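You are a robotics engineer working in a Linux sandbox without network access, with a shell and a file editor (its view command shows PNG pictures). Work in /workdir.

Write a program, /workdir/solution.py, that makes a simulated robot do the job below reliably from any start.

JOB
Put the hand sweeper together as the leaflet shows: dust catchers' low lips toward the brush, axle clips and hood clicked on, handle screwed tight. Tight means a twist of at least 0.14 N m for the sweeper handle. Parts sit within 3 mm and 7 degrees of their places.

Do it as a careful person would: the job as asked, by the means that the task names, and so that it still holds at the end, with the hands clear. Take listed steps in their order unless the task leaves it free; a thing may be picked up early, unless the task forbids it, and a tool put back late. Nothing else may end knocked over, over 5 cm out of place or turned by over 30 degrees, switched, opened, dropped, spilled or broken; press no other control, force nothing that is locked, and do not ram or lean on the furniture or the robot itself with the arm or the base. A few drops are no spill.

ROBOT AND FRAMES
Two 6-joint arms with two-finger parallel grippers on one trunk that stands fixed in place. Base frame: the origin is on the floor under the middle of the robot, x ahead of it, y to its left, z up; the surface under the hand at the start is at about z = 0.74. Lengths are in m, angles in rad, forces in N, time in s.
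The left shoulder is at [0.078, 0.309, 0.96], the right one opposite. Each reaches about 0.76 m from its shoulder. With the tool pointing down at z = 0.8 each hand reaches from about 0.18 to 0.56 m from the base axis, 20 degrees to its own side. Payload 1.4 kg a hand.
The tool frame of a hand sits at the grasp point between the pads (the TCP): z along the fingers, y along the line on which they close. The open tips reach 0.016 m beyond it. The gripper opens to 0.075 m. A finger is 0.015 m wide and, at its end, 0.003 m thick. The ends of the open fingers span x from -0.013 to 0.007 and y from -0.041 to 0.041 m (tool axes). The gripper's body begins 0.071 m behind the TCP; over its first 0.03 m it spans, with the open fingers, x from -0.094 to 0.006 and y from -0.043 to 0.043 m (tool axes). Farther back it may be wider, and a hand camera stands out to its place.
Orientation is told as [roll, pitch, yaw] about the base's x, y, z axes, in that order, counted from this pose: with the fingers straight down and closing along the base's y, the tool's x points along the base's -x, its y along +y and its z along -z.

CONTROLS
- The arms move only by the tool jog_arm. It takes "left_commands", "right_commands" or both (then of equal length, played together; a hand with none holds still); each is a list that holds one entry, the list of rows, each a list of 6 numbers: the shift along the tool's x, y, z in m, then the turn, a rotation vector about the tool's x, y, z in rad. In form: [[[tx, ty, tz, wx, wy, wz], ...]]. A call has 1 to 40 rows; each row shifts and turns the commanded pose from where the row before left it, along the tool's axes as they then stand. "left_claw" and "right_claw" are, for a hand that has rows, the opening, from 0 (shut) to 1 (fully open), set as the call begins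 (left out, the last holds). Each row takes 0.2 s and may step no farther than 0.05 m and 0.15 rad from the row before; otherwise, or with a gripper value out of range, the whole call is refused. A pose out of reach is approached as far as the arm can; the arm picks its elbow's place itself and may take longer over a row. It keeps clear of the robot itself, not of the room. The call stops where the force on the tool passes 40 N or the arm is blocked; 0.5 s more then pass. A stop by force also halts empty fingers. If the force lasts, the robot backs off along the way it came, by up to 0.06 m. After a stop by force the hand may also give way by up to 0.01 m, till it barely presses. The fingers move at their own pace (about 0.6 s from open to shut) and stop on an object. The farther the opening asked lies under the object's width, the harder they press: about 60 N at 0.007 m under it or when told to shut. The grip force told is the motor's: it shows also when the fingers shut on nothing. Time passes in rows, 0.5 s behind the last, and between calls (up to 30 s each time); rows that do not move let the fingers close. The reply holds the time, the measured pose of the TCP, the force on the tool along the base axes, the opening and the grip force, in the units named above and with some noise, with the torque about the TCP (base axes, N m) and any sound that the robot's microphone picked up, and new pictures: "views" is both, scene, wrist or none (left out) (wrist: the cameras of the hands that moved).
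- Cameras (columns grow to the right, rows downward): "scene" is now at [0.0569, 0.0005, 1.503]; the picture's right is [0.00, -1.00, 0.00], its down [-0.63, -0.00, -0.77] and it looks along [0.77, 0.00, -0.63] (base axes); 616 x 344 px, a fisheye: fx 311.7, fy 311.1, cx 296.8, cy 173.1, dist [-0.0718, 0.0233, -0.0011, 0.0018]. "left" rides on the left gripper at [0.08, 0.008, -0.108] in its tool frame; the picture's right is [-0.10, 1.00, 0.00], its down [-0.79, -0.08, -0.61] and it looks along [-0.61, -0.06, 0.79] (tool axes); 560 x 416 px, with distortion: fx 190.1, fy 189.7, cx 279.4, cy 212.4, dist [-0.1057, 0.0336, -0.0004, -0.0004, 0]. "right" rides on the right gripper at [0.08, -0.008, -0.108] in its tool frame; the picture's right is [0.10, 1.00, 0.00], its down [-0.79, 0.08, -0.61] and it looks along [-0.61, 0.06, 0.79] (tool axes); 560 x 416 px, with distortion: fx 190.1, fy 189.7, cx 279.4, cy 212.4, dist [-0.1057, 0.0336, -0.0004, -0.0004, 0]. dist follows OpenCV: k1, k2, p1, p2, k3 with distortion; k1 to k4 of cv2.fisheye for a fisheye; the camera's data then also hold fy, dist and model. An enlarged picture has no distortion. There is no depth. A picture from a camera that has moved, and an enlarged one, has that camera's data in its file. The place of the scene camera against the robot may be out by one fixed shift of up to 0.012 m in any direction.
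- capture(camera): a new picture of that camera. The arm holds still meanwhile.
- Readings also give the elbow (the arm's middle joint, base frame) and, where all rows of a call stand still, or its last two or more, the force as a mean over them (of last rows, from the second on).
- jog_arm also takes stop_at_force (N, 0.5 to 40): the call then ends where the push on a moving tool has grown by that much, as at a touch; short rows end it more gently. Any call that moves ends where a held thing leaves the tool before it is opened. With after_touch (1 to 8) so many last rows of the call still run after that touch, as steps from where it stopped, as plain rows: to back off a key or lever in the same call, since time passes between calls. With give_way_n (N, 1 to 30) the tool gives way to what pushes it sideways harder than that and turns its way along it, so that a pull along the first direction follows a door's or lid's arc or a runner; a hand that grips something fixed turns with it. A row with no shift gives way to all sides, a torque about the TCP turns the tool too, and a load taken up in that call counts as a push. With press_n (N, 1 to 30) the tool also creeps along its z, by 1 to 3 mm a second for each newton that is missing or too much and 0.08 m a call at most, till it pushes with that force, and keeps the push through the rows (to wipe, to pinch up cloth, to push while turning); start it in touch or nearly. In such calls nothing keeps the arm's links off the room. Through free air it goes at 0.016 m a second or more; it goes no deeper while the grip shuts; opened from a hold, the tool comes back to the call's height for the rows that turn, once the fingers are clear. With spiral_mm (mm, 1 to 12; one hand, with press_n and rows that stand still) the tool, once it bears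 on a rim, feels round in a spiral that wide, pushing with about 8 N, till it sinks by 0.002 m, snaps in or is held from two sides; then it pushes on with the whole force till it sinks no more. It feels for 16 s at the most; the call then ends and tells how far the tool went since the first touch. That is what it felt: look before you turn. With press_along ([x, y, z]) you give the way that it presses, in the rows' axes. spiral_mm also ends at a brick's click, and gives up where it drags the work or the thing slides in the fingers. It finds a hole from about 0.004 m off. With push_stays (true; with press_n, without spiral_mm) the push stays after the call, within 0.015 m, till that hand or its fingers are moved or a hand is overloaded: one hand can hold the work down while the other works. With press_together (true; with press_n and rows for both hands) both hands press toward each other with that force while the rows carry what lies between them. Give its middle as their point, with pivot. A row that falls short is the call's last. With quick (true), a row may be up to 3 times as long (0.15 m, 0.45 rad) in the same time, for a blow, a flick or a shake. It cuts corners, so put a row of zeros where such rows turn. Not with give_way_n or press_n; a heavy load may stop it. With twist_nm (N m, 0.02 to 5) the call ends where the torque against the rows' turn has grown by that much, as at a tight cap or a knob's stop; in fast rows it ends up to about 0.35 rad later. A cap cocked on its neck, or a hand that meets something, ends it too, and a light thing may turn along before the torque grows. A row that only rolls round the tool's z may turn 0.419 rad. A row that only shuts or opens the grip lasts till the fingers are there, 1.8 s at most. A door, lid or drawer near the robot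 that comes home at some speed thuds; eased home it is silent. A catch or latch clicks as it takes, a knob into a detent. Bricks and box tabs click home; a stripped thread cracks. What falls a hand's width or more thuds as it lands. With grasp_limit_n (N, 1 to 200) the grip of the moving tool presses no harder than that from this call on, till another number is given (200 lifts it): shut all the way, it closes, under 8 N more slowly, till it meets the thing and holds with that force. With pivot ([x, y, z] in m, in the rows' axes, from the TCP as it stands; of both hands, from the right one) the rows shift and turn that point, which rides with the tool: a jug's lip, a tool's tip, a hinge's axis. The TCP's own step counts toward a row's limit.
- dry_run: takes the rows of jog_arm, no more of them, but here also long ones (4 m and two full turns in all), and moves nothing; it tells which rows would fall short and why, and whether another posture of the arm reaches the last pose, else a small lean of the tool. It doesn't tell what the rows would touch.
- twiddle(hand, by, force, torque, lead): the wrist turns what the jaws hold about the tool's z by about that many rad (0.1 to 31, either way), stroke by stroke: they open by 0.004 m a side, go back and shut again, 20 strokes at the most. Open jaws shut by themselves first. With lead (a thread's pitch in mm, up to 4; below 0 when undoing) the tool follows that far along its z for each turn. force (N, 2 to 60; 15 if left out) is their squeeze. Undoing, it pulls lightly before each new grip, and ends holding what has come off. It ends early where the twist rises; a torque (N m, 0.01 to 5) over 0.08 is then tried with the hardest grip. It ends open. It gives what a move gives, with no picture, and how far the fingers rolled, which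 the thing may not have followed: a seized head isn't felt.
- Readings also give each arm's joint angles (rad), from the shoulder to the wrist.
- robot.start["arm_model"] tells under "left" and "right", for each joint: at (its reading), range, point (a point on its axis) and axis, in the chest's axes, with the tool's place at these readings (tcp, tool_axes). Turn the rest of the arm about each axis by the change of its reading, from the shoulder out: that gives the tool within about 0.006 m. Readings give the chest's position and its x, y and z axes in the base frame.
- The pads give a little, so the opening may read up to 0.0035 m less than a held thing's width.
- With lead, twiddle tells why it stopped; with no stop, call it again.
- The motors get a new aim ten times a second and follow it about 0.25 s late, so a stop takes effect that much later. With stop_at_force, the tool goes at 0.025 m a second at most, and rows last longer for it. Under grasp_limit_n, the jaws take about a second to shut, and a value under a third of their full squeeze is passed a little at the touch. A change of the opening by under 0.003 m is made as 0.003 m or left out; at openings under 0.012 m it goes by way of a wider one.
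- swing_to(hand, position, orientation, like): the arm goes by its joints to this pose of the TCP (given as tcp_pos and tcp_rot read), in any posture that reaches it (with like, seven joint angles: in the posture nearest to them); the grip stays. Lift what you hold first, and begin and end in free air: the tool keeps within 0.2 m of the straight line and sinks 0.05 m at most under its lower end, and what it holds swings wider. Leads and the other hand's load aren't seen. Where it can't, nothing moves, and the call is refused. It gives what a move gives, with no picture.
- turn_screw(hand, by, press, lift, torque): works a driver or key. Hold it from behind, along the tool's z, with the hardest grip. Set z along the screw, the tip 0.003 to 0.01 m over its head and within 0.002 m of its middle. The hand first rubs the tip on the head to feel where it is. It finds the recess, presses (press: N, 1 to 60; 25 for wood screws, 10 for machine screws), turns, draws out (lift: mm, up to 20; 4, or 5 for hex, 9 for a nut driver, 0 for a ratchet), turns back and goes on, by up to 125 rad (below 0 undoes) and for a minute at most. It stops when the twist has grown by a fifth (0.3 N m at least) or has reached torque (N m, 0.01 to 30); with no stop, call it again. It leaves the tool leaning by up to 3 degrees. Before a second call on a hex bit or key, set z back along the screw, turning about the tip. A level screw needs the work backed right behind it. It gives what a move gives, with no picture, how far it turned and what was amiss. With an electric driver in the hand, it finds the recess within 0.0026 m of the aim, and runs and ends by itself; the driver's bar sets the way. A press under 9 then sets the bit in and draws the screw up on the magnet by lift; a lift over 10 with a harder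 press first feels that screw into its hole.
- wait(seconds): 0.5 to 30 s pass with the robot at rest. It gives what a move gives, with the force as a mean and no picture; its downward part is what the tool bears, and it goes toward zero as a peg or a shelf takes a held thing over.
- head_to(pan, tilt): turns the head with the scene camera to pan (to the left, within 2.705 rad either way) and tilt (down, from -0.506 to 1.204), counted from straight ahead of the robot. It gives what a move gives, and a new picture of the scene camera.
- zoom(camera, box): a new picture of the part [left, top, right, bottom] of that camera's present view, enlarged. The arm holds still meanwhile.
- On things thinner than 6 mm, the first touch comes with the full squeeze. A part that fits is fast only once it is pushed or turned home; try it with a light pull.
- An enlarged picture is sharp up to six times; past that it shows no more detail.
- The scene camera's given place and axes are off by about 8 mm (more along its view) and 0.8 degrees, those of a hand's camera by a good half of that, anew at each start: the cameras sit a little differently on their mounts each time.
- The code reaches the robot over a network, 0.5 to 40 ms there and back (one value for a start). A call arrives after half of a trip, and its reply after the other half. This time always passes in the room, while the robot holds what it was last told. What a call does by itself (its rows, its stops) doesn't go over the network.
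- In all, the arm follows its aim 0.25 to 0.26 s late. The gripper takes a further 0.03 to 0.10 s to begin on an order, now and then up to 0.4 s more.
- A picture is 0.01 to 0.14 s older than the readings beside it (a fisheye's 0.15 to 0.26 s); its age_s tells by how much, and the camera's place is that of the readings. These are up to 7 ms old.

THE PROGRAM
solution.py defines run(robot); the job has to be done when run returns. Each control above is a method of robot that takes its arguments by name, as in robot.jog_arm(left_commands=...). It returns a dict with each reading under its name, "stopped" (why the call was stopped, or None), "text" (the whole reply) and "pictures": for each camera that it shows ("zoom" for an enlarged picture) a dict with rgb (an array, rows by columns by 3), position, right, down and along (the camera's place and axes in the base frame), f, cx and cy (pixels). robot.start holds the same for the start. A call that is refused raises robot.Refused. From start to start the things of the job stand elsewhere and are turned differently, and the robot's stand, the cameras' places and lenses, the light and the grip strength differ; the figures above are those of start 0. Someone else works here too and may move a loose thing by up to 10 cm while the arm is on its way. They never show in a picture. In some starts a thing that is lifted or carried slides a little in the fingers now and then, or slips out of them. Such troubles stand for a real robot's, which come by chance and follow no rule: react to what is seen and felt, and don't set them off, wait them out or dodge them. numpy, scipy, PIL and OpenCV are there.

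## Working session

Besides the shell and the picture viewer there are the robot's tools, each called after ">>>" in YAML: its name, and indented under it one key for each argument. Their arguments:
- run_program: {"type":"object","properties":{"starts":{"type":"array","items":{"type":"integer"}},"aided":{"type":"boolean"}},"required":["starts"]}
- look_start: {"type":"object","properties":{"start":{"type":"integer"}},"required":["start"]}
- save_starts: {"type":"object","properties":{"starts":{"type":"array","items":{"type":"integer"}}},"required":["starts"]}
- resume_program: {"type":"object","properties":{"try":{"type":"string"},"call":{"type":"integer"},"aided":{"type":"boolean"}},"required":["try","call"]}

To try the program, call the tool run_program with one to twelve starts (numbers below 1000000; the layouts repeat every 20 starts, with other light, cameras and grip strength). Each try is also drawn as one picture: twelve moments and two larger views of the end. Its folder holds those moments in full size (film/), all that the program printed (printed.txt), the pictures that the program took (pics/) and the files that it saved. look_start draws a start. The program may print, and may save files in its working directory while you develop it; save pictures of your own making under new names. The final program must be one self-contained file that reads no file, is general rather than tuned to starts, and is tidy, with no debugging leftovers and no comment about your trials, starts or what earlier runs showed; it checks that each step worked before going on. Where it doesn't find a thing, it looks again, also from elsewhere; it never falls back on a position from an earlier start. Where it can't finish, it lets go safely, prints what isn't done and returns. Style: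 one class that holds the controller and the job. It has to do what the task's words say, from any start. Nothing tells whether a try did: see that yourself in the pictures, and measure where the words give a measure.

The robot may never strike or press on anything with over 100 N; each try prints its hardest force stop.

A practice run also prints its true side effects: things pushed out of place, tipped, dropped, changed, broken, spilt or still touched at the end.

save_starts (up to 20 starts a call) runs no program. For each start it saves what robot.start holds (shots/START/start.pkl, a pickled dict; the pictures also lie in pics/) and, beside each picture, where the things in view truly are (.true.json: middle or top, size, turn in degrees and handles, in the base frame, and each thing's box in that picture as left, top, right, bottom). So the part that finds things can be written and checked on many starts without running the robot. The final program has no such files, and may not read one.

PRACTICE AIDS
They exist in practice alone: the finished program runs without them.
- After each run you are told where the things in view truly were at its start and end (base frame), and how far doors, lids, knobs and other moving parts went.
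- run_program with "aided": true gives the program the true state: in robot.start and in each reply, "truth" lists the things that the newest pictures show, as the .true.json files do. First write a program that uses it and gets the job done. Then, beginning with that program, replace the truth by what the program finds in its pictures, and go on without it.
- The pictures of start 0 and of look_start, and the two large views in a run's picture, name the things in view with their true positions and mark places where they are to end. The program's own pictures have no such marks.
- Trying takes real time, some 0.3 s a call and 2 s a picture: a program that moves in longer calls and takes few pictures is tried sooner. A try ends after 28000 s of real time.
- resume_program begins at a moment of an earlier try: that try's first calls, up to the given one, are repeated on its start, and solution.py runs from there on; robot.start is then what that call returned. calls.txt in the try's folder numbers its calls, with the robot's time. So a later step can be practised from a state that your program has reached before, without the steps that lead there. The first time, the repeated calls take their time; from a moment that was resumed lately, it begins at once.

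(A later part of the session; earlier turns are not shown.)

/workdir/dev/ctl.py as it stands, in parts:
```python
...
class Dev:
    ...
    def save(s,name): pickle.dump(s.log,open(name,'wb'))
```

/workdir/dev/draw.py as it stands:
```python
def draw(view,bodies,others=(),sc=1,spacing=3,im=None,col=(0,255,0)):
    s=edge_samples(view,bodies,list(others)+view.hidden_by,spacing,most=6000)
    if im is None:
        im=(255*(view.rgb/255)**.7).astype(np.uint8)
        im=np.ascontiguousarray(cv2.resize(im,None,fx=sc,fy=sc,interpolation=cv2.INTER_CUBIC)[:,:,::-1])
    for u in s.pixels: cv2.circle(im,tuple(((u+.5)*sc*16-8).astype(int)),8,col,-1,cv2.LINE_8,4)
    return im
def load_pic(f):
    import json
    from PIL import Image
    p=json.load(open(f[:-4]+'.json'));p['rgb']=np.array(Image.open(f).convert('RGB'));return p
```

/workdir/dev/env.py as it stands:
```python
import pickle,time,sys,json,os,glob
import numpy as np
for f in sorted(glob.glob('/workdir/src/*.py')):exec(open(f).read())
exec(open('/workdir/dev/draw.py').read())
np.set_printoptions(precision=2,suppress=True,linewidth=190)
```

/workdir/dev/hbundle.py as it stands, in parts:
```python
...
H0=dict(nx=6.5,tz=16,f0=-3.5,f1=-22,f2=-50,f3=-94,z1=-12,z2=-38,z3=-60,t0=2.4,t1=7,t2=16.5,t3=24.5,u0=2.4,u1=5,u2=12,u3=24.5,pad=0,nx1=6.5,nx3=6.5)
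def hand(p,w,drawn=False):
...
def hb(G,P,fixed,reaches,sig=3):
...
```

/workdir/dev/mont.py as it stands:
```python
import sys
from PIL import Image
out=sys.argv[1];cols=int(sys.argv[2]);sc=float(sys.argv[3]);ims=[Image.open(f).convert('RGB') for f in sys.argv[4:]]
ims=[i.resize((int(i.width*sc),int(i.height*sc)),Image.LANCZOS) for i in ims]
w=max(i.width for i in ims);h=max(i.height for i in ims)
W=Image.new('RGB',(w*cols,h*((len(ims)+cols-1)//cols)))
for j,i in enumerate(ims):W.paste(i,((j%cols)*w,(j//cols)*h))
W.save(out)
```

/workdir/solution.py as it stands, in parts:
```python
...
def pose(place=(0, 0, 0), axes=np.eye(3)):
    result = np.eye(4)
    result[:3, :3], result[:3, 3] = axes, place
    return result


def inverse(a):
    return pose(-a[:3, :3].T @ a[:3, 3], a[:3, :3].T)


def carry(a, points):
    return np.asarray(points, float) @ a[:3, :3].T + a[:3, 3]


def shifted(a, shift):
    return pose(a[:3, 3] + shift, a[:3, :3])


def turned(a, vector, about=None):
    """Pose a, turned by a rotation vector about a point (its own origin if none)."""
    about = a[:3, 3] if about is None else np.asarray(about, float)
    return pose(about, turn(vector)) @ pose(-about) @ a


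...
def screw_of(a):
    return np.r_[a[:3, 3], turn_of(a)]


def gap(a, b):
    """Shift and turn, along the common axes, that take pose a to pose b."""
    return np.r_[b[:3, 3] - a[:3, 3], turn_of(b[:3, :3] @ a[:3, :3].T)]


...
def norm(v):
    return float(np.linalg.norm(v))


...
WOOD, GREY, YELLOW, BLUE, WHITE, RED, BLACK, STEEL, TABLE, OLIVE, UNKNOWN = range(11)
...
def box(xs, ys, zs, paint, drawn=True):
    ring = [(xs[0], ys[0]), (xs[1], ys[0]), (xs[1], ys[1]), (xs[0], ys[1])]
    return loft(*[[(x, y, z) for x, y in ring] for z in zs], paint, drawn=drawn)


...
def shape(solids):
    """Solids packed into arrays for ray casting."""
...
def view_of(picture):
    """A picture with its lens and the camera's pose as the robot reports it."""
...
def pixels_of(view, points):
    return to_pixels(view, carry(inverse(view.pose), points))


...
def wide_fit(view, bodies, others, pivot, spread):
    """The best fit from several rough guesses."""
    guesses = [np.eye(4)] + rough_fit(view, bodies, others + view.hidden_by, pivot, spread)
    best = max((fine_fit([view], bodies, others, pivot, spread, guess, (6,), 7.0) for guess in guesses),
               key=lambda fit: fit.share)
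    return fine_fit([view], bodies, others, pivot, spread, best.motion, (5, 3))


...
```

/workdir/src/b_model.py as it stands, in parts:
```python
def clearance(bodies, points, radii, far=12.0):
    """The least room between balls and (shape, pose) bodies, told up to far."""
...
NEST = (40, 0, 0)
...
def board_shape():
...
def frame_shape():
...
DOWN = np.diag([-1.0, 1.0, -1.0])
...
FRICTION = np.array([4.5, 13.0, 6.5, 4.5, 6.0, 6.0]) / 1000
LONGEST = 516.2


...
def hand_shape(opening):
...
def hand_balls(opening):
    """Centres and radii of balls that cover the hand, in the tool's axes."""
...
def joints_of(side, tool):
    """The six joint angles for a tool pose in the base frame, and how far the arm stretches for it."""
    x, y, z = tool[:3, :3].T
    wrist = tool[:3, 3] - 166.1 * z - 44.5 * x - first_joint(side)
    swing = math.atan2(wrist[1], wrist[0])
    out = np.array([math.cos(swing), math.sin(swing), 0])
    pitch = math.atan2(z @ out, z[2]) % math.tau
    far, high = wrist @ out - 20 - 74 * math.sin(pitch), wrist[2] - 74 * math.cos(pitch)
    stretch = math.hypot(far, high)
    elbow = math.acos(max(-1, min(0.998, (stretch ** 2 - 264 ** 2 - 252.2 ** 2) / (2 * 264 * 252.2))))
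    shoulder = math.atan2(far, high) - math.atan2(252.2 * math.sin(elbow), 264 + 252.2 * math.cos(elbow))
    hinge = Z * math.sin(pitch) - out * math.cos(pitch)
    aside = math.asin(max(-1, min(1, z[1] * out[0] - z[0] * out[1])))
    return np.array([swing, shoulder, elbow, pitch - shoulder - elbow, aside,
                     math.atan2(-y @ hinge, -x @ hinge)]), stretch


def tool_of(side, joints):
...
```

```bash
cd /workdir; python - <<'E'
s=open('src/b_model.py').read()
s=s.replace("min(0.998, ","min(0.975, ").replace("LONGEST = 516.2\n","JOINT_LOW = np.array([-2.5, -1.5, 0.2, -1.27, -1.5, -2.04])\nJOINT_HIGH = np.array([2.5, 2.0, 2.75, 1.76, 1.5, 2.04])\n")
open('src/b_model.py','w').write(s)
E
cat > src/d_job.py <<'E'
# ---------------------------------------------------------------- the job

WRIST_BOX = [120.0, 40.0, 440.0, 278.0]
FINGER_BOX = [160.0, 150.0, 400.0, 328.0]
REST = {'left': (230, 480, 990), 'right': (260, -295, 985)}


class Setback(Exception):
    """A step didn't come out as it should."""


class SweeperJob:
    """Puts the sweeper together, steering each hand by what its own camera sees."""

    def __init__(self, robot):
        self.robot = robot
        self.board = pose((470, 120, 749))
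        self.left, self.right = self.arms = [
            SimpleNamespace(side=side, fix=np.zeros(6), lead=np.zeros(6), bias=np.zeros(6), load=None,
                            grip=None, seen_at=None) for side in ('left', 'right')]
        self.sounds = []
        self.read(robot.start)
        for arm in self.arms:
            arm.aim, arm.goal = arm.told, arm.joints
            arm.mount = inverse(arm.told) @ view_of(robot.start['pictures'][arm.side]).told
        self.ground = SimpleNamespace(name='board', form=board_shape(), pose=pose())
        self.frame = SimpleNamespace(name='frame', form=frame_shape(), pose=pose(NEST))
        self.parts = []

    # ------------------------------------------------------------ moving

    def read(self, reply):
        for arm in self.arms:
            axes = Rotation.from_euler('xyz', reply[arm.side + '_tcp_rot']).as_matrix() @ DOWN
            arm.told = pose(np.array(reply[arm.side + '_tcp_pos']) * 1000, axes)
            arm.joints = joints_of(arm.side, arm.told)[0]
            arm.opening = reply[arm.side + '_gripper_width'] * 1000
            arm.force = np.array(reply.get(arm.side + '_mean force', reply[arm.side + '_ft_force']))
            if arm.load:
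                arm.load.pose = self.where(arm) @ arm.grip

    def where(self, arm, told=None):
        """The tool's true pose over the board, for a pose as the motors tell it."""
        tool = inverse(self.board) @ (arm.told if told is None else told)
        return turned(shifted(tool, arm.fix[:3]), arm.fix[3:])

    def joints_for(self, arm, tool):
        return joints_of(arm.side, self.board @ shifted(turned(tool, -arm.fix[3:]), -arm.fix[:3]))

    def send(self, arm, aims, opening=None, **options):
        """Lead the commanded pose through the joint angles in aims."""
        rows = []
        for joints in aims:
            target = tool_of(arm.side, np.clip(joints, JOINT_LOW, JOINT_HIGH))
            whole = gap(arm.aim, target)
            count = int(max(norm(whole[:3]) / 48, norm(whole[3:]) / 8.3)) + 1
            for _ in range(count):
                after = turned(shifted(arm.aim, whole[:3] / count), whole[3:] / count)
                step, arm.aim = screw_of(inverse(arm.aim) @ after), after
                rows.append([*step[:3] / 1000, *np.radians(step[3:])])
        if opening is not None:
            options[arm.side + '_claw'] = float(np.clip(opening / 75, 0, 1))
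        for first in range(0, len(rows), 40):
            reply = self.robot.jog_arm(**{arm.side + '_commands': [rows[first:first + 40]]}, **options)
            self.read(reply)
            if reply['stopped']:
                arm.aim, arm.goal, arm.lead, arm.bias = arm.told, arm.joints, np.zeros(6), np.zeros(6)
                raise Setback(f"the {arm.side} arm stopped: {reply['stopped']}")

    def drive(self, arm, path, pace=1.0, **options):
        """Ease along a path of joint angles, leading each joint by its friction."""
        path = np.array([arm.goal] + list(path))
        tools = [tool_of(arm.side, joints) for joints in path]
        steps = np.array([gap(a, b) for a, b in zip(tools, tools[1:])])
        lengths = np.maximum(np.linalg.norm(steps[:, :3], axis=1) / 42, np.linalg.norm(steps[:, 3:], axis=1) / 7.5)
        marks = np.r_[0, np.cumsum(lengths + 1e-6)]
        count = int(marks[-1] * 1.57 / pace) + 1
        aims = []
        for mark in marks[-1] * (1 - np.cos(np.pi * np.arange(1, count + 1) / count)) / 2:
            joints = np.array([np.interp(mark, marks, column) for column in path.T])
            arm.lead = np.clip(arm.lead + 4 * (joints - arm.goal), -FRICTION, FRICTION)
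            arm.goal = joints
            aims.append(joints + arm.lead + arm.bias)
        self.send(arm, aims, **options)

    def line(self, arm, start, end):
        """Joint angles along the straight way between two tool poses."""
        first, last = self.joints_for(arm, start)[0], self.joints_for(arm, end)[0]
        count = int(max(norm(end[:3, 3] - start[:3, 3]) / 15, np.abs(last - first).max() / 0.1)) + 1
        path = []
        for share in np.arange(1, count + 1) / count:
            axes = self.where(arm, tool_of(arm.side, first + share * (last - first)))[:3, :3]
            place = start[:3, 3] + share * (end[:3, 3] - start[:3, 3])
            path.append(self.joints_for(arm, pose(place, axes))[0])
        return path

    def move(self, arm, tool, pace=0.3, **options):
        start = self.where(arm, tool_of(arm.side, arm.goal))
        self.drive(arm, self.line(arm, start, tool), pace, **options)

    def settle(self, arm, within=0.6, tries=6):
        """Coax the joints through their friction to the goal."""
        for _ in range(tries):
            miss = gap(arm.told, tool_of(arm.side, arm.goal))
            if norm(miss[:3]) < within and norm(miss[3:]) < 0.6 * within:
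                break
            error = arm.goal - arm.joints
            way = np.sign(error)
            lead = way * np.clip(way * arm.lead + 0.6 * np.abs(error), 0.6 * FRICTION, FRICTION + 0.012)
            arm.lead = np.where(np.abs(error) > 0.0015, lead, arm.lead)
            self.send(arm, [arm.goal + arm.lead + arm.bias])

    def set_jaws(self, arm, opening, rows=3, **options):
        self.send(arm, [joints_of(arm.side, arm.aim)[0]] * rows, opening, **options)

    def travel(self, arm, tool, **options):
        """Up, across above everything, and down to a tool pose."""
        start = self.where(arm)
        for height in (110, 150, 200):
            a, b = (shifted(end, Z * max(height - end[2, 3], 0)) for end in (start, tool))
            across = self.line(arm, a, b)
            if all(self.room(arm, self.where(arm, tool_of(arm.side, joints)), 75) > 10 for joints in across[::2]):
                break
        self.drive(arm, self.line(arm, start, a) + across + self.line(arm, b, tool), **options)

    def rest(self, arm):
        self.travel(arm, self.where(arm, pose(REST[arm.side], DOWN)))

    def room(self, arm, tool, opening):
        centres, radii = hand_balls(round(opening))
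        return clearance(self.bodies(arm.load), carry(tool, centres), radii)

    # ------------------------------------------------------------ seeing

    def bodies(self, *without):
        return [(thing.form, thing.pose) for thing in [self.ground, self.frame] + self.parts
                if all(thing is not other for other in without)]

    def hand_body(self, arm):
        return hand_shape(round(arm.opening, 1)), self.where(arm)

    def zoom(self, camera, frame):
        return view_of(self.robot.zoom(camera=camera, box=[float(edge) for edge in frame])['pictures']['zoom'])

    def find_mount(self, arm):
        """Where the hand's camera really sits, from the look of the fingers."""
        self.set_jaws(arm, 40)
        view = self.zoom(arm.side, FINGER_BOX)
        view.pose = arm.mount
        backdrop = [(shape([box((-3e3, 3e3), (-3e3, 3e3), (900, 999), WOOD, drawn=False)]), arm.mount)]
        fit = wide_fit(view, [(hand_shape(round(arm.opening, 1)), pose())], backdrop, arm.mount, [4, 4, 4, .3, .3, .3])
        arm.mount = inverse(fit.motion) @ arm.mount
        return fit
E
cat > dev/x1.py <<'E'
import pickle
def run(robot):
    j=SweeperJob(robot);log=[]
    for arm in j.arms:j.rest(arm)
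    r=robot.head_to(pan=0.25,tilt=1.0);sv=view_of(r['pictures']['scene']);log.append(('scene',r['pictures']['scene'],r.get('truth')))
    for y in(380,-100):
        u,v=pixels_of(sv,np.array([[470,y,750.]]))[0];w=105
        r=robot.zoom(camera='scene',box=[float(x) for x in(u-w,v-w,u+w,v+w)]);log.append(('tile',r['pictures']['zoom'],r.get('truth')))
    for arm in j.arms:
        for o in(70,25):
            j.set_jaws(arm,o);j.set_jaws(arm,o,1)
            r=robot.zoom(camera=arm.side,box=FINGER_BOX);log.append(('fing',r['pictures']['zoom'],arm.side,arm.opening,arm.mount,arm.told))
    pickle.dump(log,open('x1.pkl','wb'))
E
cat src/*.py dev/x1.py > solution.py; python - <<'E'
exec(open('/workdir/dev/env.py').read())
s=pickle.load(open('/workdir/shots/3/start.pkl','rb'))
class R:
    start=s
    def jog_arm(self,**k):
        r=np.array(k.get('left_commands',k.get('right_commands'))[0]);print(len(r),np.linalg.norm(r[:,:3],axis=1).max(),np.linalg.norm(r[:,3:],axis=1).max(),r.sum(0));return {**s,'stopped':None}
j=SweeperJob(R());t=time.time()
for a in j.arms:j.rest(a);print(a.aim[:3,3],time.time()-t)
E
```

```text
2 0.027213346428320496 0.013344077452916622 [ 0.04  0.03 -0.02 -0.   -0.02  0.  ]
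[229.55 480.03 993.98] 0.004910469055175781
8 0.03810161283436959 0.01104666194525138 [-0.   -0.2   0.03  0.01 -0.01  0.  ]
[ 259.25 -297.18  985.78] 0.012784242630004883
```

>>> run_program:
  starts: [2,3,8,12,15,16,17,18]
  aided: true

```text
start 2: the program ran to its end; ended at 13 s after 17 calls; force stops 0; side effects: none; picture: runs/008_start2/film.png
truly, at the start (base frame, m): brush roller middle [0.402, -0.117, 0.769], turned 0.0 degrees; sweeper wheel middle [0.412, 0.238, 0.769], turned 0.0 degrees; sweeper wheel middle [0.412, 0.178, 0.769], turned 0.0 degrees; sweeper wheel middle [0.412, 0.118, 0.769], turned 0.0 degrees; sweeper wheel middle [0.412, 0.058, 0.769], turned 0.0 degrees; brush comb middle [0.467, -0.117, 0.769], turned -90.0 degrees; brush comb middle [0.507, -0.117, 0.769], turned -90.0 degrees; dust catcher middle [0.4, 0.423, 0.772], turned -90.0 degrees; dust catcher middle [0.472, 0.423, 0.772], turned -90.0 degrees; axle clip middle [0.566, -0.064, 0.759], turned -24.0 degrees; axle clip middle [0.661, -0.092, 0.753], turned -168.0 degrees; sweeper hood middle [0.594, 0.423, 0.777], turned -90.0 degrees; sweeper handle middle [0.647, -0.217, 0.82], turned -90.0 degrees
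truly, at the end (base frame, m): brush roller middle [0.402, -0.117, 0.769], turned 0.0 degrees; sweeper wheel middle [0.412, 0.238, 0.769], turned 0.0 degrees; sweeper wheel middle [0.412, 0.178, 0.769], turned 0.0 degrees; sweeper wheel middle [0.412, 0.118, 0.769], turned 0.0 degrees; sweeper wheel middle [0.412, 0.058, 0.769], turned 0.0 degrees; brush comb middle [0.467, -0.117, 0.769], turned -90.0 degrees; brush comb middle [0.507, -0.117, 0.769], turned -90.0 degrees; dust catcher middle [0.4, 0.423, 0.772], turned -90.0 degrees; dust catcher middle [0.472, 0.423, 0.772], turned -90.0 degrees; axle clip middle [0.566, -0.064, 0.759], turned -24.0 degrees; axle clip middle [0.661, -0.092, 0.753], turned -168.0 degrees; sweeper hood middle [0.594, 0.423, 0.777], turned -90.0 degrees; sweeper handle middle [0.647, -0.217, 0.82], turned -90.0 degrees

start 3: the program ran to its end; ended at 13 s after 17 calls; force stops 0; side effects: none; picture: runs/008_start3/film.png
truly, at the start (base frame, m): brush roller middle [0.302, -0.117, 0.769], turned 0.0 degrees; sweeper wheel middle [0.312, 0.238, 0.769], turned 0.0 degrees; sweeper wheel middle [0.312, 0.178, 0.769], turned 0.0 degrees; sweeper wheel middle [0.312, 0.118, 0.769], turned 0.0 degrees; sweeper wheel middle [0.312, 0.058, 0.769], turned 0.0 degrees; brush comb middle [0.367, -0.117, 0.769], turned -90.0 degrees; brush comb middle [0.407, -0.117, 0.769], turned -90.0 degrees; dust catcher middle [0.3, 0.423, 0.772], turned -90.0 degrees; dust catcher middle [0.372, 0.423, 0.772], turned -90.0 degrees; axle clip middle [0.565, 0.071, 0.753], turned 176.0 degrees; axle clip middle [0.557, -0.122, 0.753], turned 26.0 degrees; sweeper hood middle [0.494, 0.423, 0.777], turned -90.0 degrees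; sweeper handle middle [0.547, -0.217, 0.82], turned -90.0 degrees; sweeper work board middle [0.422, 0.148, 0.756], turned -90.0 degrees; sweeper frame middle [0.462, 0.148, 0.766], turned -90.0 degrees
truly, at the end (base frame, m): brush roller middle [0.302, -0.117, 0.769], turned 0.0 degrees; sweeper wheel middle [0.312, 0.238, 0.769], turned 0.0 degrees; sweeper wheel middle [0.312, 0.178, 0.769], turned 0.0 degrees; sweeper wheel middle [0.312, 0.118, 0.769], turned 0.0 degrees; sweeper wheel middle [0.312, 0.058, 0.769], turned 0.0 degrees; brush comb middle [0.367, -0.117, 0.769], turned -90.0 degrees; brush comb middle [0.407, -0.117, 0.769], turned -90.0 degrees; dust catcher middle [0.3, 0.423, 0.772], turned -90.0 degrees; dust catcher middle [0.372, 0.423, 0.772], turned -90.0 degrees; axle clip middle [0.565, 0.071, 0.753], turned 176.0 degrees; axle clip middle [0.557, -0.122, 0.753], turned 26.0 degrees; sweeper hood middle [0.494, 0.423, 0.777], turned -90.0 degrees; sweeper handle middle [0.547, -0.217, 0.82], turned -90.0 degrees

start 8: the program ran to its end; ended at 13 s after 17 calls; force stops 0; side effects: none; picture: runs/008_start8/film.png
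truly, at the start (base frame, m): brush roller middle [0.352, -0.117, 0.769], turned 0.0 degrees; sweeper wheel middle [0.362, 0.238, 0.769], turned 0.0 degrees; sweeper wheel middle [0.362, 0.178, 0.769], turned 0.0 degrees; sweeper wheel middle [0.362, 0.118, 0.769], turned 0.0 degrees; sweeper wheel middle [0.362, 0.058, 0.769], turned 0.0 degrees; brush comb middle [0.417, -0.117, 0.769], turned -90.0 degrees; brush comb middle [0.457, -0.117, 0.769], turned -90.0 degrees; dust catcher middle [0.322, 0.378, 0.772], turned -104.0 degrees; dust catcher middle [0.415, 0.454, 0.772], turned 92.0 degrees; axle clip middle [0.564, -0.134, 0.759], turned 45.0 degrees; axle clip middle [0.619, 0.034, 0.753], turned -8.0 degrees; sweeper hood middle [0.544, 0.423, 0.777], turned -90.0 degrees; sweeper handle middle [0.597, -0.217, 0.82], turned -90.0 degrees; sweeper work board middle [0.472, 0.148, 0.756], turned -90.0 degrees
truly, at the end (base frame, m): brush roller middle [0.352, -0.117, 0.769], turned 0.0 degrees; sweeper wheel middle [0.362, 0.238, 0.769], turned 0.0 degrees; sweeper wheel middle [0.362, 0.178, 0.769], turned 0.0 degrees; sweeper wheel middle [0.362, 0.118, 0.769], turned 0.0 degrees; sweeper wheel middle [0.362, 0.058, 0.769], turned 0.0 degrees; brush comb middle [0.417, -0.117, 0.769], turned -90.0 degrees; brush comb middle [0.457, -0.117, 0.769], turned -90.0 degrees; dust catcher middle [0.322, 0.378, 0.772], turned -104.0 degrees; dust catcher middle [0.415, 0.454, 0.772], turned 92.0 degrees; axle clip middle [0.564, -0.134, 0.759], turned 45.0 degrees; axle clip middle [0.619, 0.034, 0.753], turned -8.0 degrees; sweeper hood middle [0.544, 0.423, 0.777], turned -90.0 degrees; sweeper handle middle [0.597, -0.217, 0.82], turned -90.0 degrees

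start 12: the program ran to its end; ended at 15 s after 17 calls; force stops 0; side effects: none; picture: runs/008_start12/film.png
truly, at the start (base frame, m): brush roller middle [0.302, -0.117, 0.769], turned 0.0 degrees; sweeper wheel middle [0.311, 0.238, 0.769], turned 0.0 degrees; sweeper wheel middle [0.312, 0.178, 0.769], turned 0.0 degrees; sweeper wheel middle [0.312, 0.118, 0.769], turned 0.0 degrees; sweeper wheel middle [0.312, 0.058, 0.769], turned 0.0 degrees; brush comb middle [0.367, -0.117, 0.769], turned -90.0 degrees; brush comb middle [0.407, -0.117, 0.769], turned -90.0 degrees; dust catcher middle [0.289, 0.507, 0.772], turned -92.0 degrees; dust catcher middle [0.372, 0.423, 0.772], turned -90.0 degrees; axle clip middle [0.258, -0.01, 0.75], turned -180.0 degrees; axle clip middle [0.507, -0.097, 0.768], turned 0.0 degrees; sweeper hood middle [0.494, 0.423, 0.777], turned -90.0 degrees; sweeper handle middle [0.547, -0.217, 0.82], turned -90.0 degrees; sweeper work board middle [0.422, 0.148, 0.756], turned -90.0 degrees; sweeper frame middle [0.462, 0.148, 0.766], turned -90.0 degrees
truly, at the end (base frame, m): brush roller middle [0.302, -0.117, 0.769], turned 0.0 degrees; sweeper wheel middle [0.311, 0.238, 0.769], turned 0.0 degrees; sweeper wheel middle [0.312, 0.178, 0.769], turned 0.0 degrees; sweeper wheel middle [0.312, 0.118, 0.769], turned 0.0 degrees; sweeper wheel middle [0.312, 0.058, 0.769], turned 0.0 degrees; brush comb middle [0.367, -0.117, 0.769], turned -90.0 degrees; brush comb middle [0.407, -0.117, 0.769], turned -90.0 degrees; dust catcher middle [0.289, 0.507, 0.772], turned -92.0 degrees; dust catcher middle [0.372, 0.423, 0.772], turned -90.0 degrees; axle clip middle [0.258, -0.01, 0.75], turned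 -180.0 degrees; axle clip middle [0.507, -0.097, 0.768], turned 0.0 degrees; sweeper hood middle [0.494, 0.423, 0.777], turned -90.0 degrees; sweeper handle middle [0.547, -0.217, 0.82], turned -90.0 degrees

start 15: the program ran to its end; ended at 13 s after 17 calls; force stops 0; side effects: none; picture: runs/008_start15/film.png
truly, at the start (base frame, m): brush roller middle [0.302, -0.167, 0.769], turned 0.0 degrees; sweeper wheel middle [0.311, 0.188, 0.769], turned 0.0 degrees; sweeper wheel middle [0.312, 0.128, 0.769], turned 0.0 degrees; sweeper wheel middle [0.312, 0.068, 0.769], turned 0.0 degrees; sweeper wheel middle [0.312, 0.008, 0.769], turned 0.0 degrees; brush comb middle [0.367, -0.167, 0.769], turned -90.0 degrees; brush comb middle [0.407, -0.167, 0.769], turned -90.0 degrees; dust catcher middle [0.255, 0.306, 0.771], turned -84.0 degrees; dust catcher middle [0.372, 0.373, 0.772], turned -90.0 degrees; axle clip middle [0.569, -0.132, 0.753], turned 175.0 degrees; axle clip middle [0.484, -0.105, 0.757], turned -176.0 degrees; sweeper hood middle [0.494, 0.373, 0.777], turned -90.0 degrees; sweeper handle middle [0.547, -0.267, 0.82], turned -90.0 degrees; sweeper work board middle [0.422, 0.098, 0.756], turned -90.0 degrees; sweeper frame middle [0.462, 0.098, 0.766], turned -90.0 degrees
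truly, at the end (base frame, m): brush roller middle [0.302, -0.167, 0.769], turned 0.0 degrees; sweeper wheel middle [0.311, 0.188, 0.769], turned 0.0 degrees; sweeper wheel middle [0.312, 0.128, 0.769], turned 0.0 degrees; sweeper wheel middle [0.312, 0.068, 0.769], turned 0.0 degrees; sweeper wheel middle [0.312, 0.008, 0.769], turned 0.0 degrees; brush comb middle [0.367, -0.167, 0.769], turned -90.0 degrees; brush comb middle [0.407, -0.167, 0.769], turned -90.0 degrees; dust catcher middle [0.255, 0.306, 0.771], turned -84.0 degrees; dust catcher middle [0.372, 0.373, 0.772], turned -90.0 degrees; axle clip middle [0.569, -0.132, 0.753], turned 175.0 degrees; axle clip middle [0.484, -0.105, 0.757], turned -176.0 degrees; sweeper hood middle [0.494, 0.373, 0.777], turned -90.0 degrees; sweeper handle middle [0.547, -0.267, 0.82], turned -90.0 degrees

start 16: the program ran to its end; ended at 14 s after 17 calls; force stops 0; side effects: none; picture: runs/008_start16/film.png
truly, at the start (base frame, m): brush roller middle [0.352, -0.167, 0.769], turned 0.0 degrees; sweeper wheel middle [0.362, 0.188, 0.769], turned 0.0 degrees; sweeper wheel middle [0.362, 0.128, 0.769], turned 0.0 degrees; sweeper wheel middle [0.362, 0.068, 0.769], turned 0.0 degrees; sweeper wheel middle [0.362, 0.008, 0.769], turned 0.0 degrees; brush comb middle [0.417, -0.167, 0.769], turned -90.0 degrees; brush comb middle [0.457, -0.167, 0.769], turned -90.0 degrees; dust catcher middle [0.35, 0.373, 0.772], turned -90.0 degrees; dust catcher middle [0.422, 0.373, 0.772], turned -90.0 degrees; axle clip middle [0.482, -0.042, 0.753], turned -89.0 degrees; axle clip middle [0.541, -0.134, 0.753], turned -60.0 degrees; sweeper hood middle [0.587, 0.429, 0.777], turned 16.0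 degrees; sweeper handle middle [0.597, -0.267, 0.82], turned -90.0 degrees; sweeper work board middle [0.472, 0.098, 0.756], turned -90.0 degrees; sweeper frame middle [0.512, 0.098, 0.766], turned -90.0 degrees
truly, at the end (base frame, m): brush roller middle [0.352, -0.167, 0.769], turned 0.0 degrees; sweeper wheel middle [0.362, 0.188, 0.769], turned 0.0 degrees; sweeper wheel middle [0.362, 0.128, 0.769], turned 0.0 degrees; sweeper wheel middle [0.362, 0.068, 0.769], turned 0.0 degrees; sweeper wheel middle [0.362, 0.008, 0.769], turned 0.0 degrees; brush comb middle [0.417, -0.167, 0.769], turned -90.0 degrees; brush comb middle [0.457, -0.167, 0.769], turned -90.0 degrees; dust catcher middle [0.35, 0.373, 0.772], turned -90.0 degrees; dust catcher middle [0.422, 0.373, 0.772], turned -90.0 degrees; axle clip middle [0.482, -0.042, 0.753], turned -89.0 degrees; axle clip middle [0.541, -0.134, 0.753], turned -60.0 degrees; sweeper hood middle [0.587, 0.429, 0.777], turned 16.0 degrees; sweeper handle middle [0.597, -0.267, 0.82], turned -90.0 degrees

start 17: the program ran to its end; ended at 16 s after 17 calls; force stops 0; side effects: none; picture: runs/008_start17/film.png
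truly, at the start (base frame, m): brush roller middle [0.302, -0.117, 0.769], turned 0.0 degrees; sweeper wheel middle [0.312, 0.238, 0.769], turned 0.0 degrees; sweeper wheel middle [0.312, 0.178, 0.769], turned 0.0 degrees; sweeper wheel middle [0.312, 0.118, 0.769], turned 0.0 degrees; sweeper wheel middle [0.312, 0.058, 0.769], turned 0.0 degrees; brush comb middle [0.367, -0.117, 0.769], turned -90.0 degrees; brush comb middle [0.407, -0.117, 0.769], turned -90.0 degrees; dust catcher middle [0.255, 0.5, 0.771], turned -105.0 degrees; dust catcher middle [0.372, 0.423, 0.772], turned -90.0 degrees; axle clip middle [0.48, -0.13, 0.753], turned 31.0 degrees; axle clip middle [0.507, -0.097, 0.768], turned 0.0 degrees; sweeper hood middle [0.494, 0.423, 0.777], turned -90.0 degrees; sweeper handle middle [0.547, -0.217, 0.82], turned -90.0 degrees; sweeper work board middle [0.422, 0.148, 0.756], turned -90.0 degrees; sweeper frame middle [0.462, 0.148, 0.766], turned -90.0 degrees; hand sweeper leaflet middle [0.745, -0.132, 0.873], turned -86.0 degrees
truly, at the end (base frame, m): brush roller middle [0.302, -0.117, 0.769], turned 0.0 degrees; sweeper wheel middle [0.312, 0.238, 0.769], turned 0.0 degrees; sweeper wheel middle [0.312, 0.178, 0.769], turned 0.0 degrees; sweeper wheel middle [0.312, 0.118, 0.769], turned 0.0 degrees; sweeper wheel middle [0.312, 0.058, 0.769], turned 0.0 degrees; brush comb middle [0.367, -0.117, 0.769], turned -90.0 degrees; brush comb middle [0.407, -0.117, 0.769], turned -90.0 degrees; dust catcher middle [0.255, 0.5, 0.771], turned -105.0 degrees; dust catcher middle [0.372, 0.423, 0.772], turned -90.0 degrees; axle clip middle [0.48, -0.13, 0.753], turned 31.0 degrees; axle clip middle [0.507, -0.097, 0.768], turned 0.0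 degrees; sweeper hood middle [0.494, 0.423, 0.777], turned -90.0 degrees; sweeper handle middle [0.547, -0.217, 0.82], turned -90.0 degrees

start 18: the program ran to its end; ended at 13 s after 17 calls; force stops 0; side effects: none; picture: runs/008_start18/film.png
truly, at the start (base frame, m): brush roller middle [0.402, -0.117, 0.769], turned 0.0 degrees; sweeper wheel middle [0.412, 0.238, 0.769], turned 0.0 degrees; sweeper wheel middle [0.412, 0.178, 0.769], turned 0.0 degrees; sweeper wheel middle [0.412, 0.118, 0.769], turned 0.0 degrees; sweeper wheel middle [0.412, 0.058, 0.769], turned 0.0 degrees; brush comb middle [0.467, -0.117, 0.769], turned -90.0 degrees; brush comb middle [0.507, -0.117, 0.769], turned -90.0 degrees; dust catcher middle [0.374, 0.493, 0.772], turned -108.0 degrees; dust catcher middle [0.472, 0.423, 0.772], turned -90.0 degrees; axle clip middle [0.684, -0.043, 0.752], turned 8.0 degrees; axle clip middle [0.607, -0.097, 0.768], turned 0.0 degrees; sweeper hood middle [0.594, 0.423, 0.777], turned -90.0 degrees; sweeper handle middle [0.647, -0.217, 0.82], turned -90.0 degrees; sweeper work board middle [0.522, 0.148, 0.756], turned -90.0 degrees
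truly, at the end (base frame, m): brush roller middle [0.402, -0.117, 0.769], turned 0.0 degrees; sweeper wheel middle [0.412, 0.238, 0.769], turned 0.0 degrees; sweeper wheel middle [0.412, 0.178, 0.769], turned 0.0 degrees; sweeper wheel middle [0.412, 0.118, 0.769], turned 0.0 degrees; sweeper wheel middle [0.412, 0.058, 0.769], turned 0.0 degrees; brush comb middle [0.467, -0.117, 0.769], turned -90.0 degrees; brush comb middle [0.507, -0.117, 0.769], turned -90.0 degrees; dust catcher middle [0.374, 0.493, 0.772], turned -108.0 degrees; dust catcher middle [0.472, 0.423, 0.772], turned -90.0 degrees; axle clip middle [0.684, -0.043, 0.752], turned 8.0 degrees; axle clip middle [0.607, -0.097, 0.768], turned 0.0 degrees; sweeper hood middle [0.594, 0.423, 0.777], turned -90.0 degrees; sweeper handle middle [0.647, -0.217, 0.82], turned -90.0 degrees
```

```bash
cd /workdir; python - <<'E'
import pickle,glob
from PIL import Image
import numpy as np
fs=[]
for s in(2,3,12,15,16,18):
    L=pickle.load(open(f'runs/008_start{s}/x1.pkl','rb'))
    for k in(1,2):
        f=f'/tmp/s{s}_{k}.png';Image.fromarray(L[k][1]['rgb']).save(f);fs.append(f)
open('/tmp/fs','w').write(' '.join(fs))
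E
python dev/mont.py /tmp/m.png 4 .75 $(cat /tmp/fs)
```

```text
(no output)
```

View /tmp/m.png

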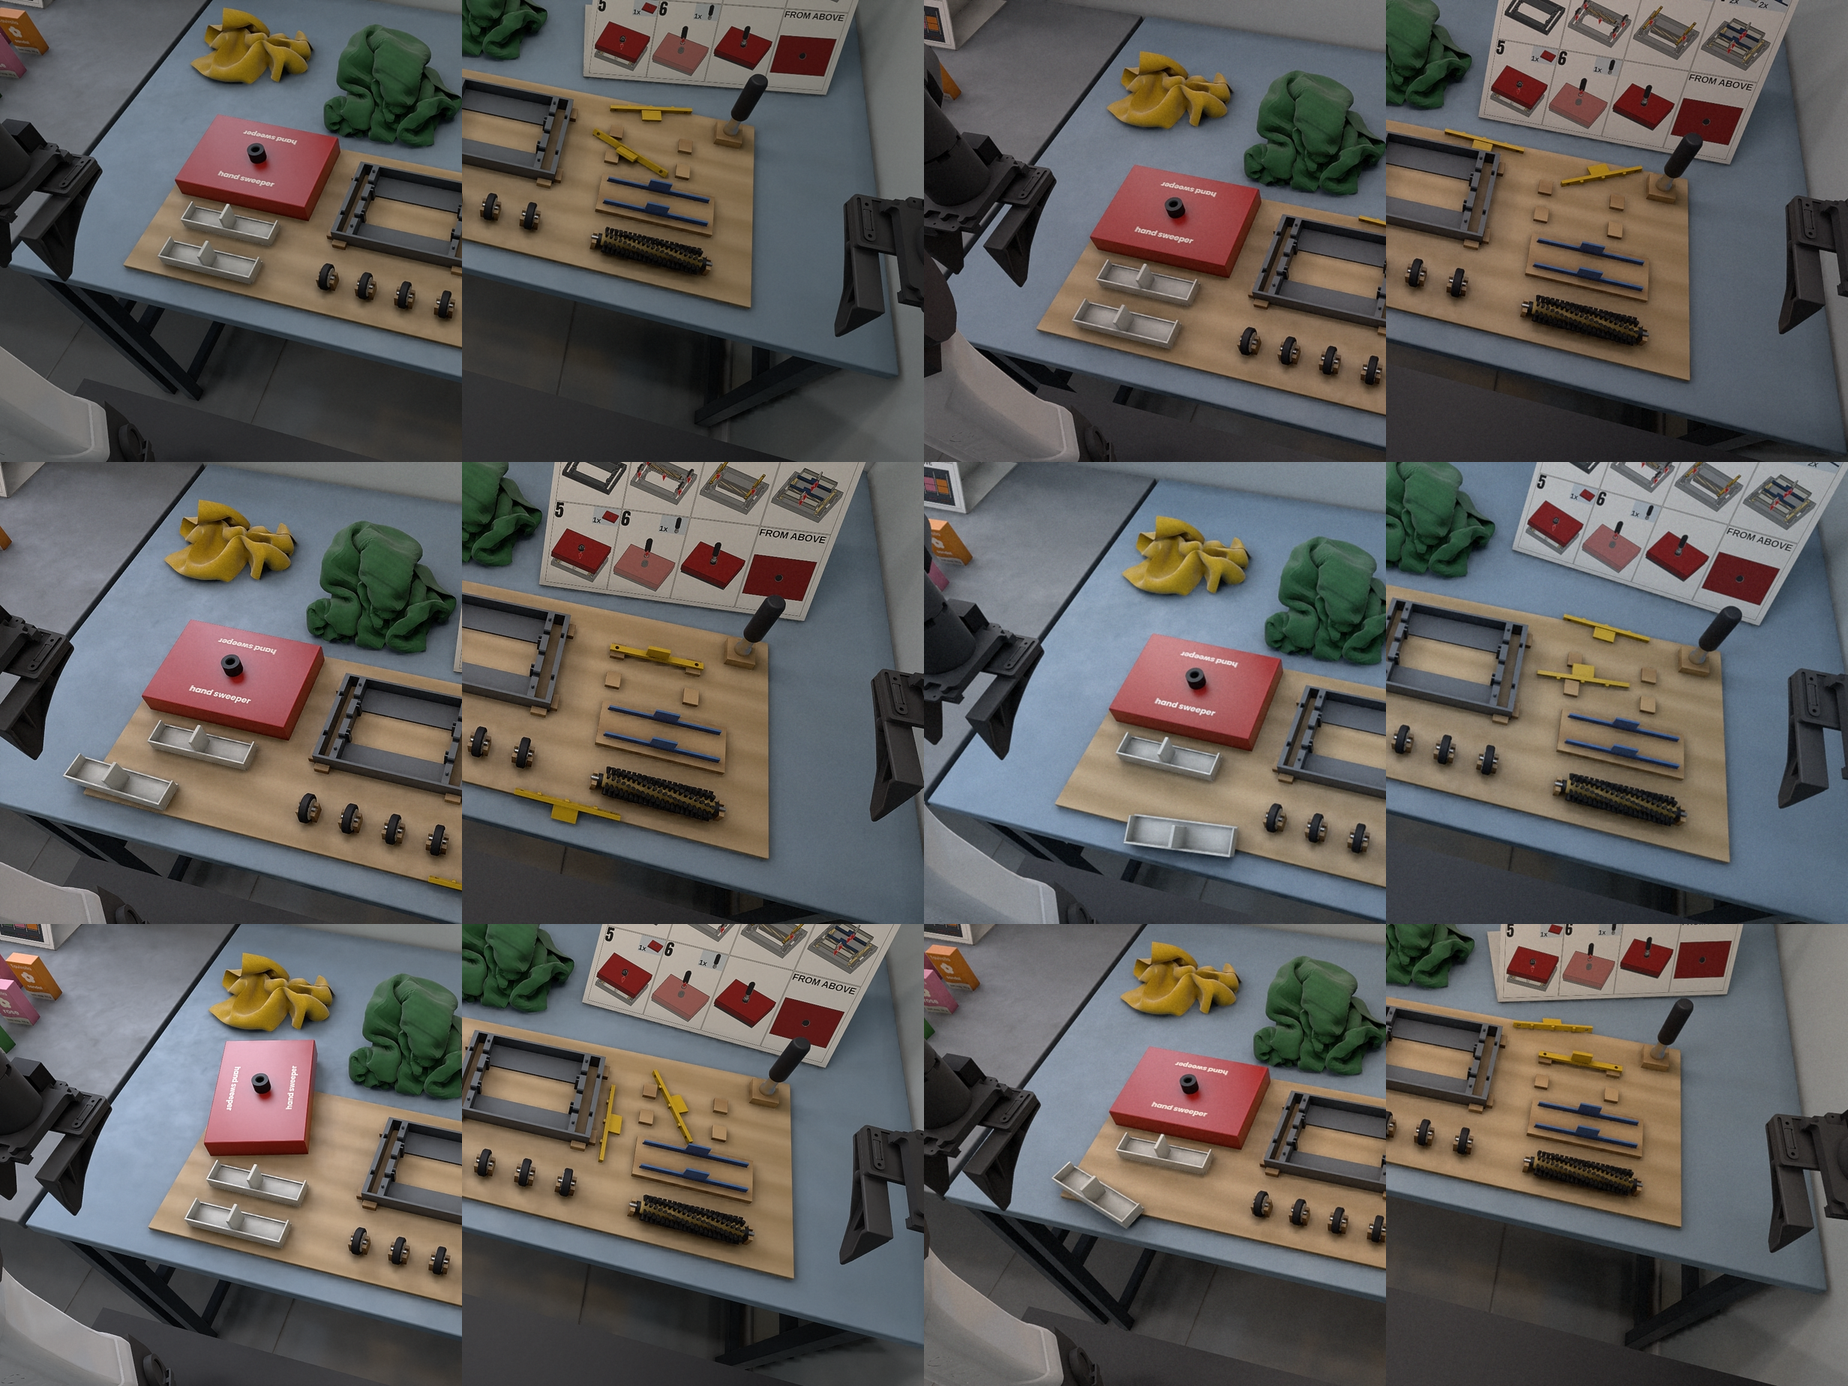

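```bash
cd /workdir; python - <<'E'
s=open('dev/hbundle.py').read()
s=s[:s.index("L=pickle.load")]+'''
H0.update(f0=-6.5,f1=-26.5,f2=-45.2,z1=-11.4,t0=2.5,t1=7.4,t2=18.3,t3=27.3)
G=[]
for s in(2,3,8,12,15,16,17,18):
    L=pickle.load(open(f'runs/008_start{s}/x1.pkl','rb'))
    for k in(3,5):
        g=[]
        for l in L[k:k+2]:
            v=view_of(l[1]);v.pose=v.nom=l[4];v.w=l[3];v.pr=np.array([.1,.1,.1,8,8,8]);v.wt=1;g.append(v)
        out=[]
        for v in g:
            r=wide_fit(v,[(hand(H0,v.w),pose())],backdrop(v),v.nom,[4,4,4,.3,.3,.3]);out.append((r.share,gap(v.nom,inverse(r.motion)@v.nom)))
        for v in g:v.pose=inverse(r.motion)@v.nom
        print(s,l[2],[round(v.w,1) for v in g],*[f'{a:.2f} {b}' for a,b in out]);G.append(g)
P=hb(G,H0,['nx','tz','z2','z3','u0','u1','u2','u3','nx1','nx3'],(6,4,3))
E_=np.array([gap(g[0].nom,g[0].pose) for g in G]);print(E_,E_.mean(0),E_.std(0));json.dump(P,open('dev/H.json','w'))
for i,v in enumerate(sum(G,[])[:8]):cv2.imwrite(f'/tmp/h{i:02d}.png',draw(v,[(hand(P,v.w),pose())],backdrop(v),sc=1.5))
'''
open('dev/hbundle.py','w').write(s)
E
python dev/hbundle.py; python dev/mont.py /tmp/m.png 2 1 /tmp/h00.png /tmp/h01.png /tmp/h02.png /tmp/h03.png
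```

```text
2 left [70.0, 25.2] 0.94 [-3.76 -1.82  2.07 -0.13  0.09  0.14] 0.79 [-3.97 -1.93  2.36 -0.13  0.08  0.04]
2 right [70.0, 24.8] 0.89 [-3.91 -1.16  7.91 -0.01  0.25  0.04] 0.83 [-4.23 -0.76  8.17  0.11  0.2   0.16]
3 left [70.0, 25.4] 0.87 [-1.38 -3.07  4.42  0.11  0.4   0.03] 0.73 [-1.54 -3.08  4.82  0.11  0.29  0.01]
3 right [70.0, 25.4] 0.95 [ 0.96  0.31 -4.33  0.06  0.44 -0.02] 0.87 [ 0.21  0.6  -2.34 -0.    0.32  0.03]
8 left [70.1, 25.0] 0.90 [-3.55  4.47 -9.07 -0.09  0.04 -0.02] 0.87 [-4.76  3.97 -7.01 -0.17  0.09 -0.06]
8 right [70.1, 25.3] 0.94 [ 4.13  1.99 -3.43 -0.14  0.24  0.01] 0.85 [ 3.03  2.09 -1.78 -0.14  0.26  0.06]
12 left [69.9, 25.0] 0.83 [-1.97  2.03 -6.18 -0.01  0.3  -0.01] 0.86 [-2.15  2.05 -5.83 -0.04  0.23 -0.06]
12 right [69.9, 25.2] 0.95 [-5.62  0.68  5.18  0.08 -0.15 -0.07] 0.88 [-6.03  1.15  5.78  0.19 -0.13  0.06]
15 left [69.9, 25.1] 0.92 [-1.34 -1.27  4.94 -0.4   0.21  0.16] 0.78 [-1.13 -1.77  4.68 -0.53  0.14  0.07]
15 right [69.9, 25.5] 0.95 [-7.09  3.08  2.41  0.21  0.19 -0.2 ] 0.85 [-7.59  3.23  3.3   0.17  0.16 -0.04]
16 left [69.9, 25.3] 0.91 [ 4.03 -3.22 -6.51  0.01  0.27  0.09] 0.84 [ 3.55 -3.2  -5.71  0.03  0.23  0.03]
16 right [69.9, 25.3] 0.90 [-0.33  0.96 -2.06 -0.04  0.27  0.04] 0.83 [-1.08  1.21 -0.99  0.    0.26  0.09]
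17 left [70.0, 25.0] 0.91 [  4.3    9.47 -14.72   0.11   0.11  -0.14] 0.73 [ 1.6   8.9  -9.62  0.14  0.14 -0.11]
17 right [70.0, 25.0] 0.92 [-3.68  0.88  9.4   0.2   0.25 -0.12] 0.80 [-3.82  1.12  9.57  0.23  0.21  0.01]
18 left [70.1, 25.4] 0.94 [ 0.57  1.08 -5.2  -0.14  0.2   0.05] 0.86 [-0.28  0.72 -3.65 -0.17  0.2  -0.03]
18 right [70.1, 24.7] 0.91 [-4.54  1.19  1.8   0.27  0.28 -0.15] 0.82 [-4.5   1.51  1.95  0.33  0.19 -0.03]
6 5808 0.8767217630853994 0.23416449713992174
4 5678 0.8851708348009862 0.22898142892743265
3 5686 0.8841013014421386 0.22735228499409688
f0=-6.84(~0.34) f1=-26.52(~0.33) f2=-41.61(~0.47) f3=-94.00(~3.00) z1=-11.49(~0.30) t0=2.67(~0.07) t1=7.58(~0.09) t2=18.66(~0.10) t3=27.67(~0.14) pad=0.23(~0.04)
[[ -2.98  -1.36   1.62  -0.06  -0.12   0.31]
 [ -3.13  -1.18   7.31  -0.01   0.04   0.04]
 [ -0.76  -2.69   3.96   0.19   0.28   0.17]
 [  1.64   0.92  -5.08   0.18   0.4    0.18]
 [ -2.88   4.09  -9.56  -0.16  -0.08  -0.17]
 [  4.88   1.5   -3.92  -0.23   0.07  -0.16]
 [ -2.03   2.74  -7.11   0.15   0.59   0.18]
 [ -4.68   0.93   4.8    0.13  -0.45   0.03]
 [ -0.38  -2.05   4.41  -0.58  -0.02  -0.11]
 [ -6.44   2.58   1.87   0.11   0.03  -0.37]
 [  4.7   -2.48  -7.05   0.12   0.15   0.35]
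 [  0.34   1.01  -2.8   -0.05   0.17   0.07]
 [  4.78   9.59 -15.02   0.15   0.03  -0.14]
 [ -2.91   0.65   8.95   0.15   0.04  -0.2 ]
 [  1.35   0.81  -5.74  -0.2    0.05  -0.05]
 [ -3.79   1.24   1.2    0.31   0.14  -0.16]] [-0.77  1.02 -1.39  0.01  0.08 -0.  ] [3.37 2.9  6.46 0.21 0.22 0.19]
```

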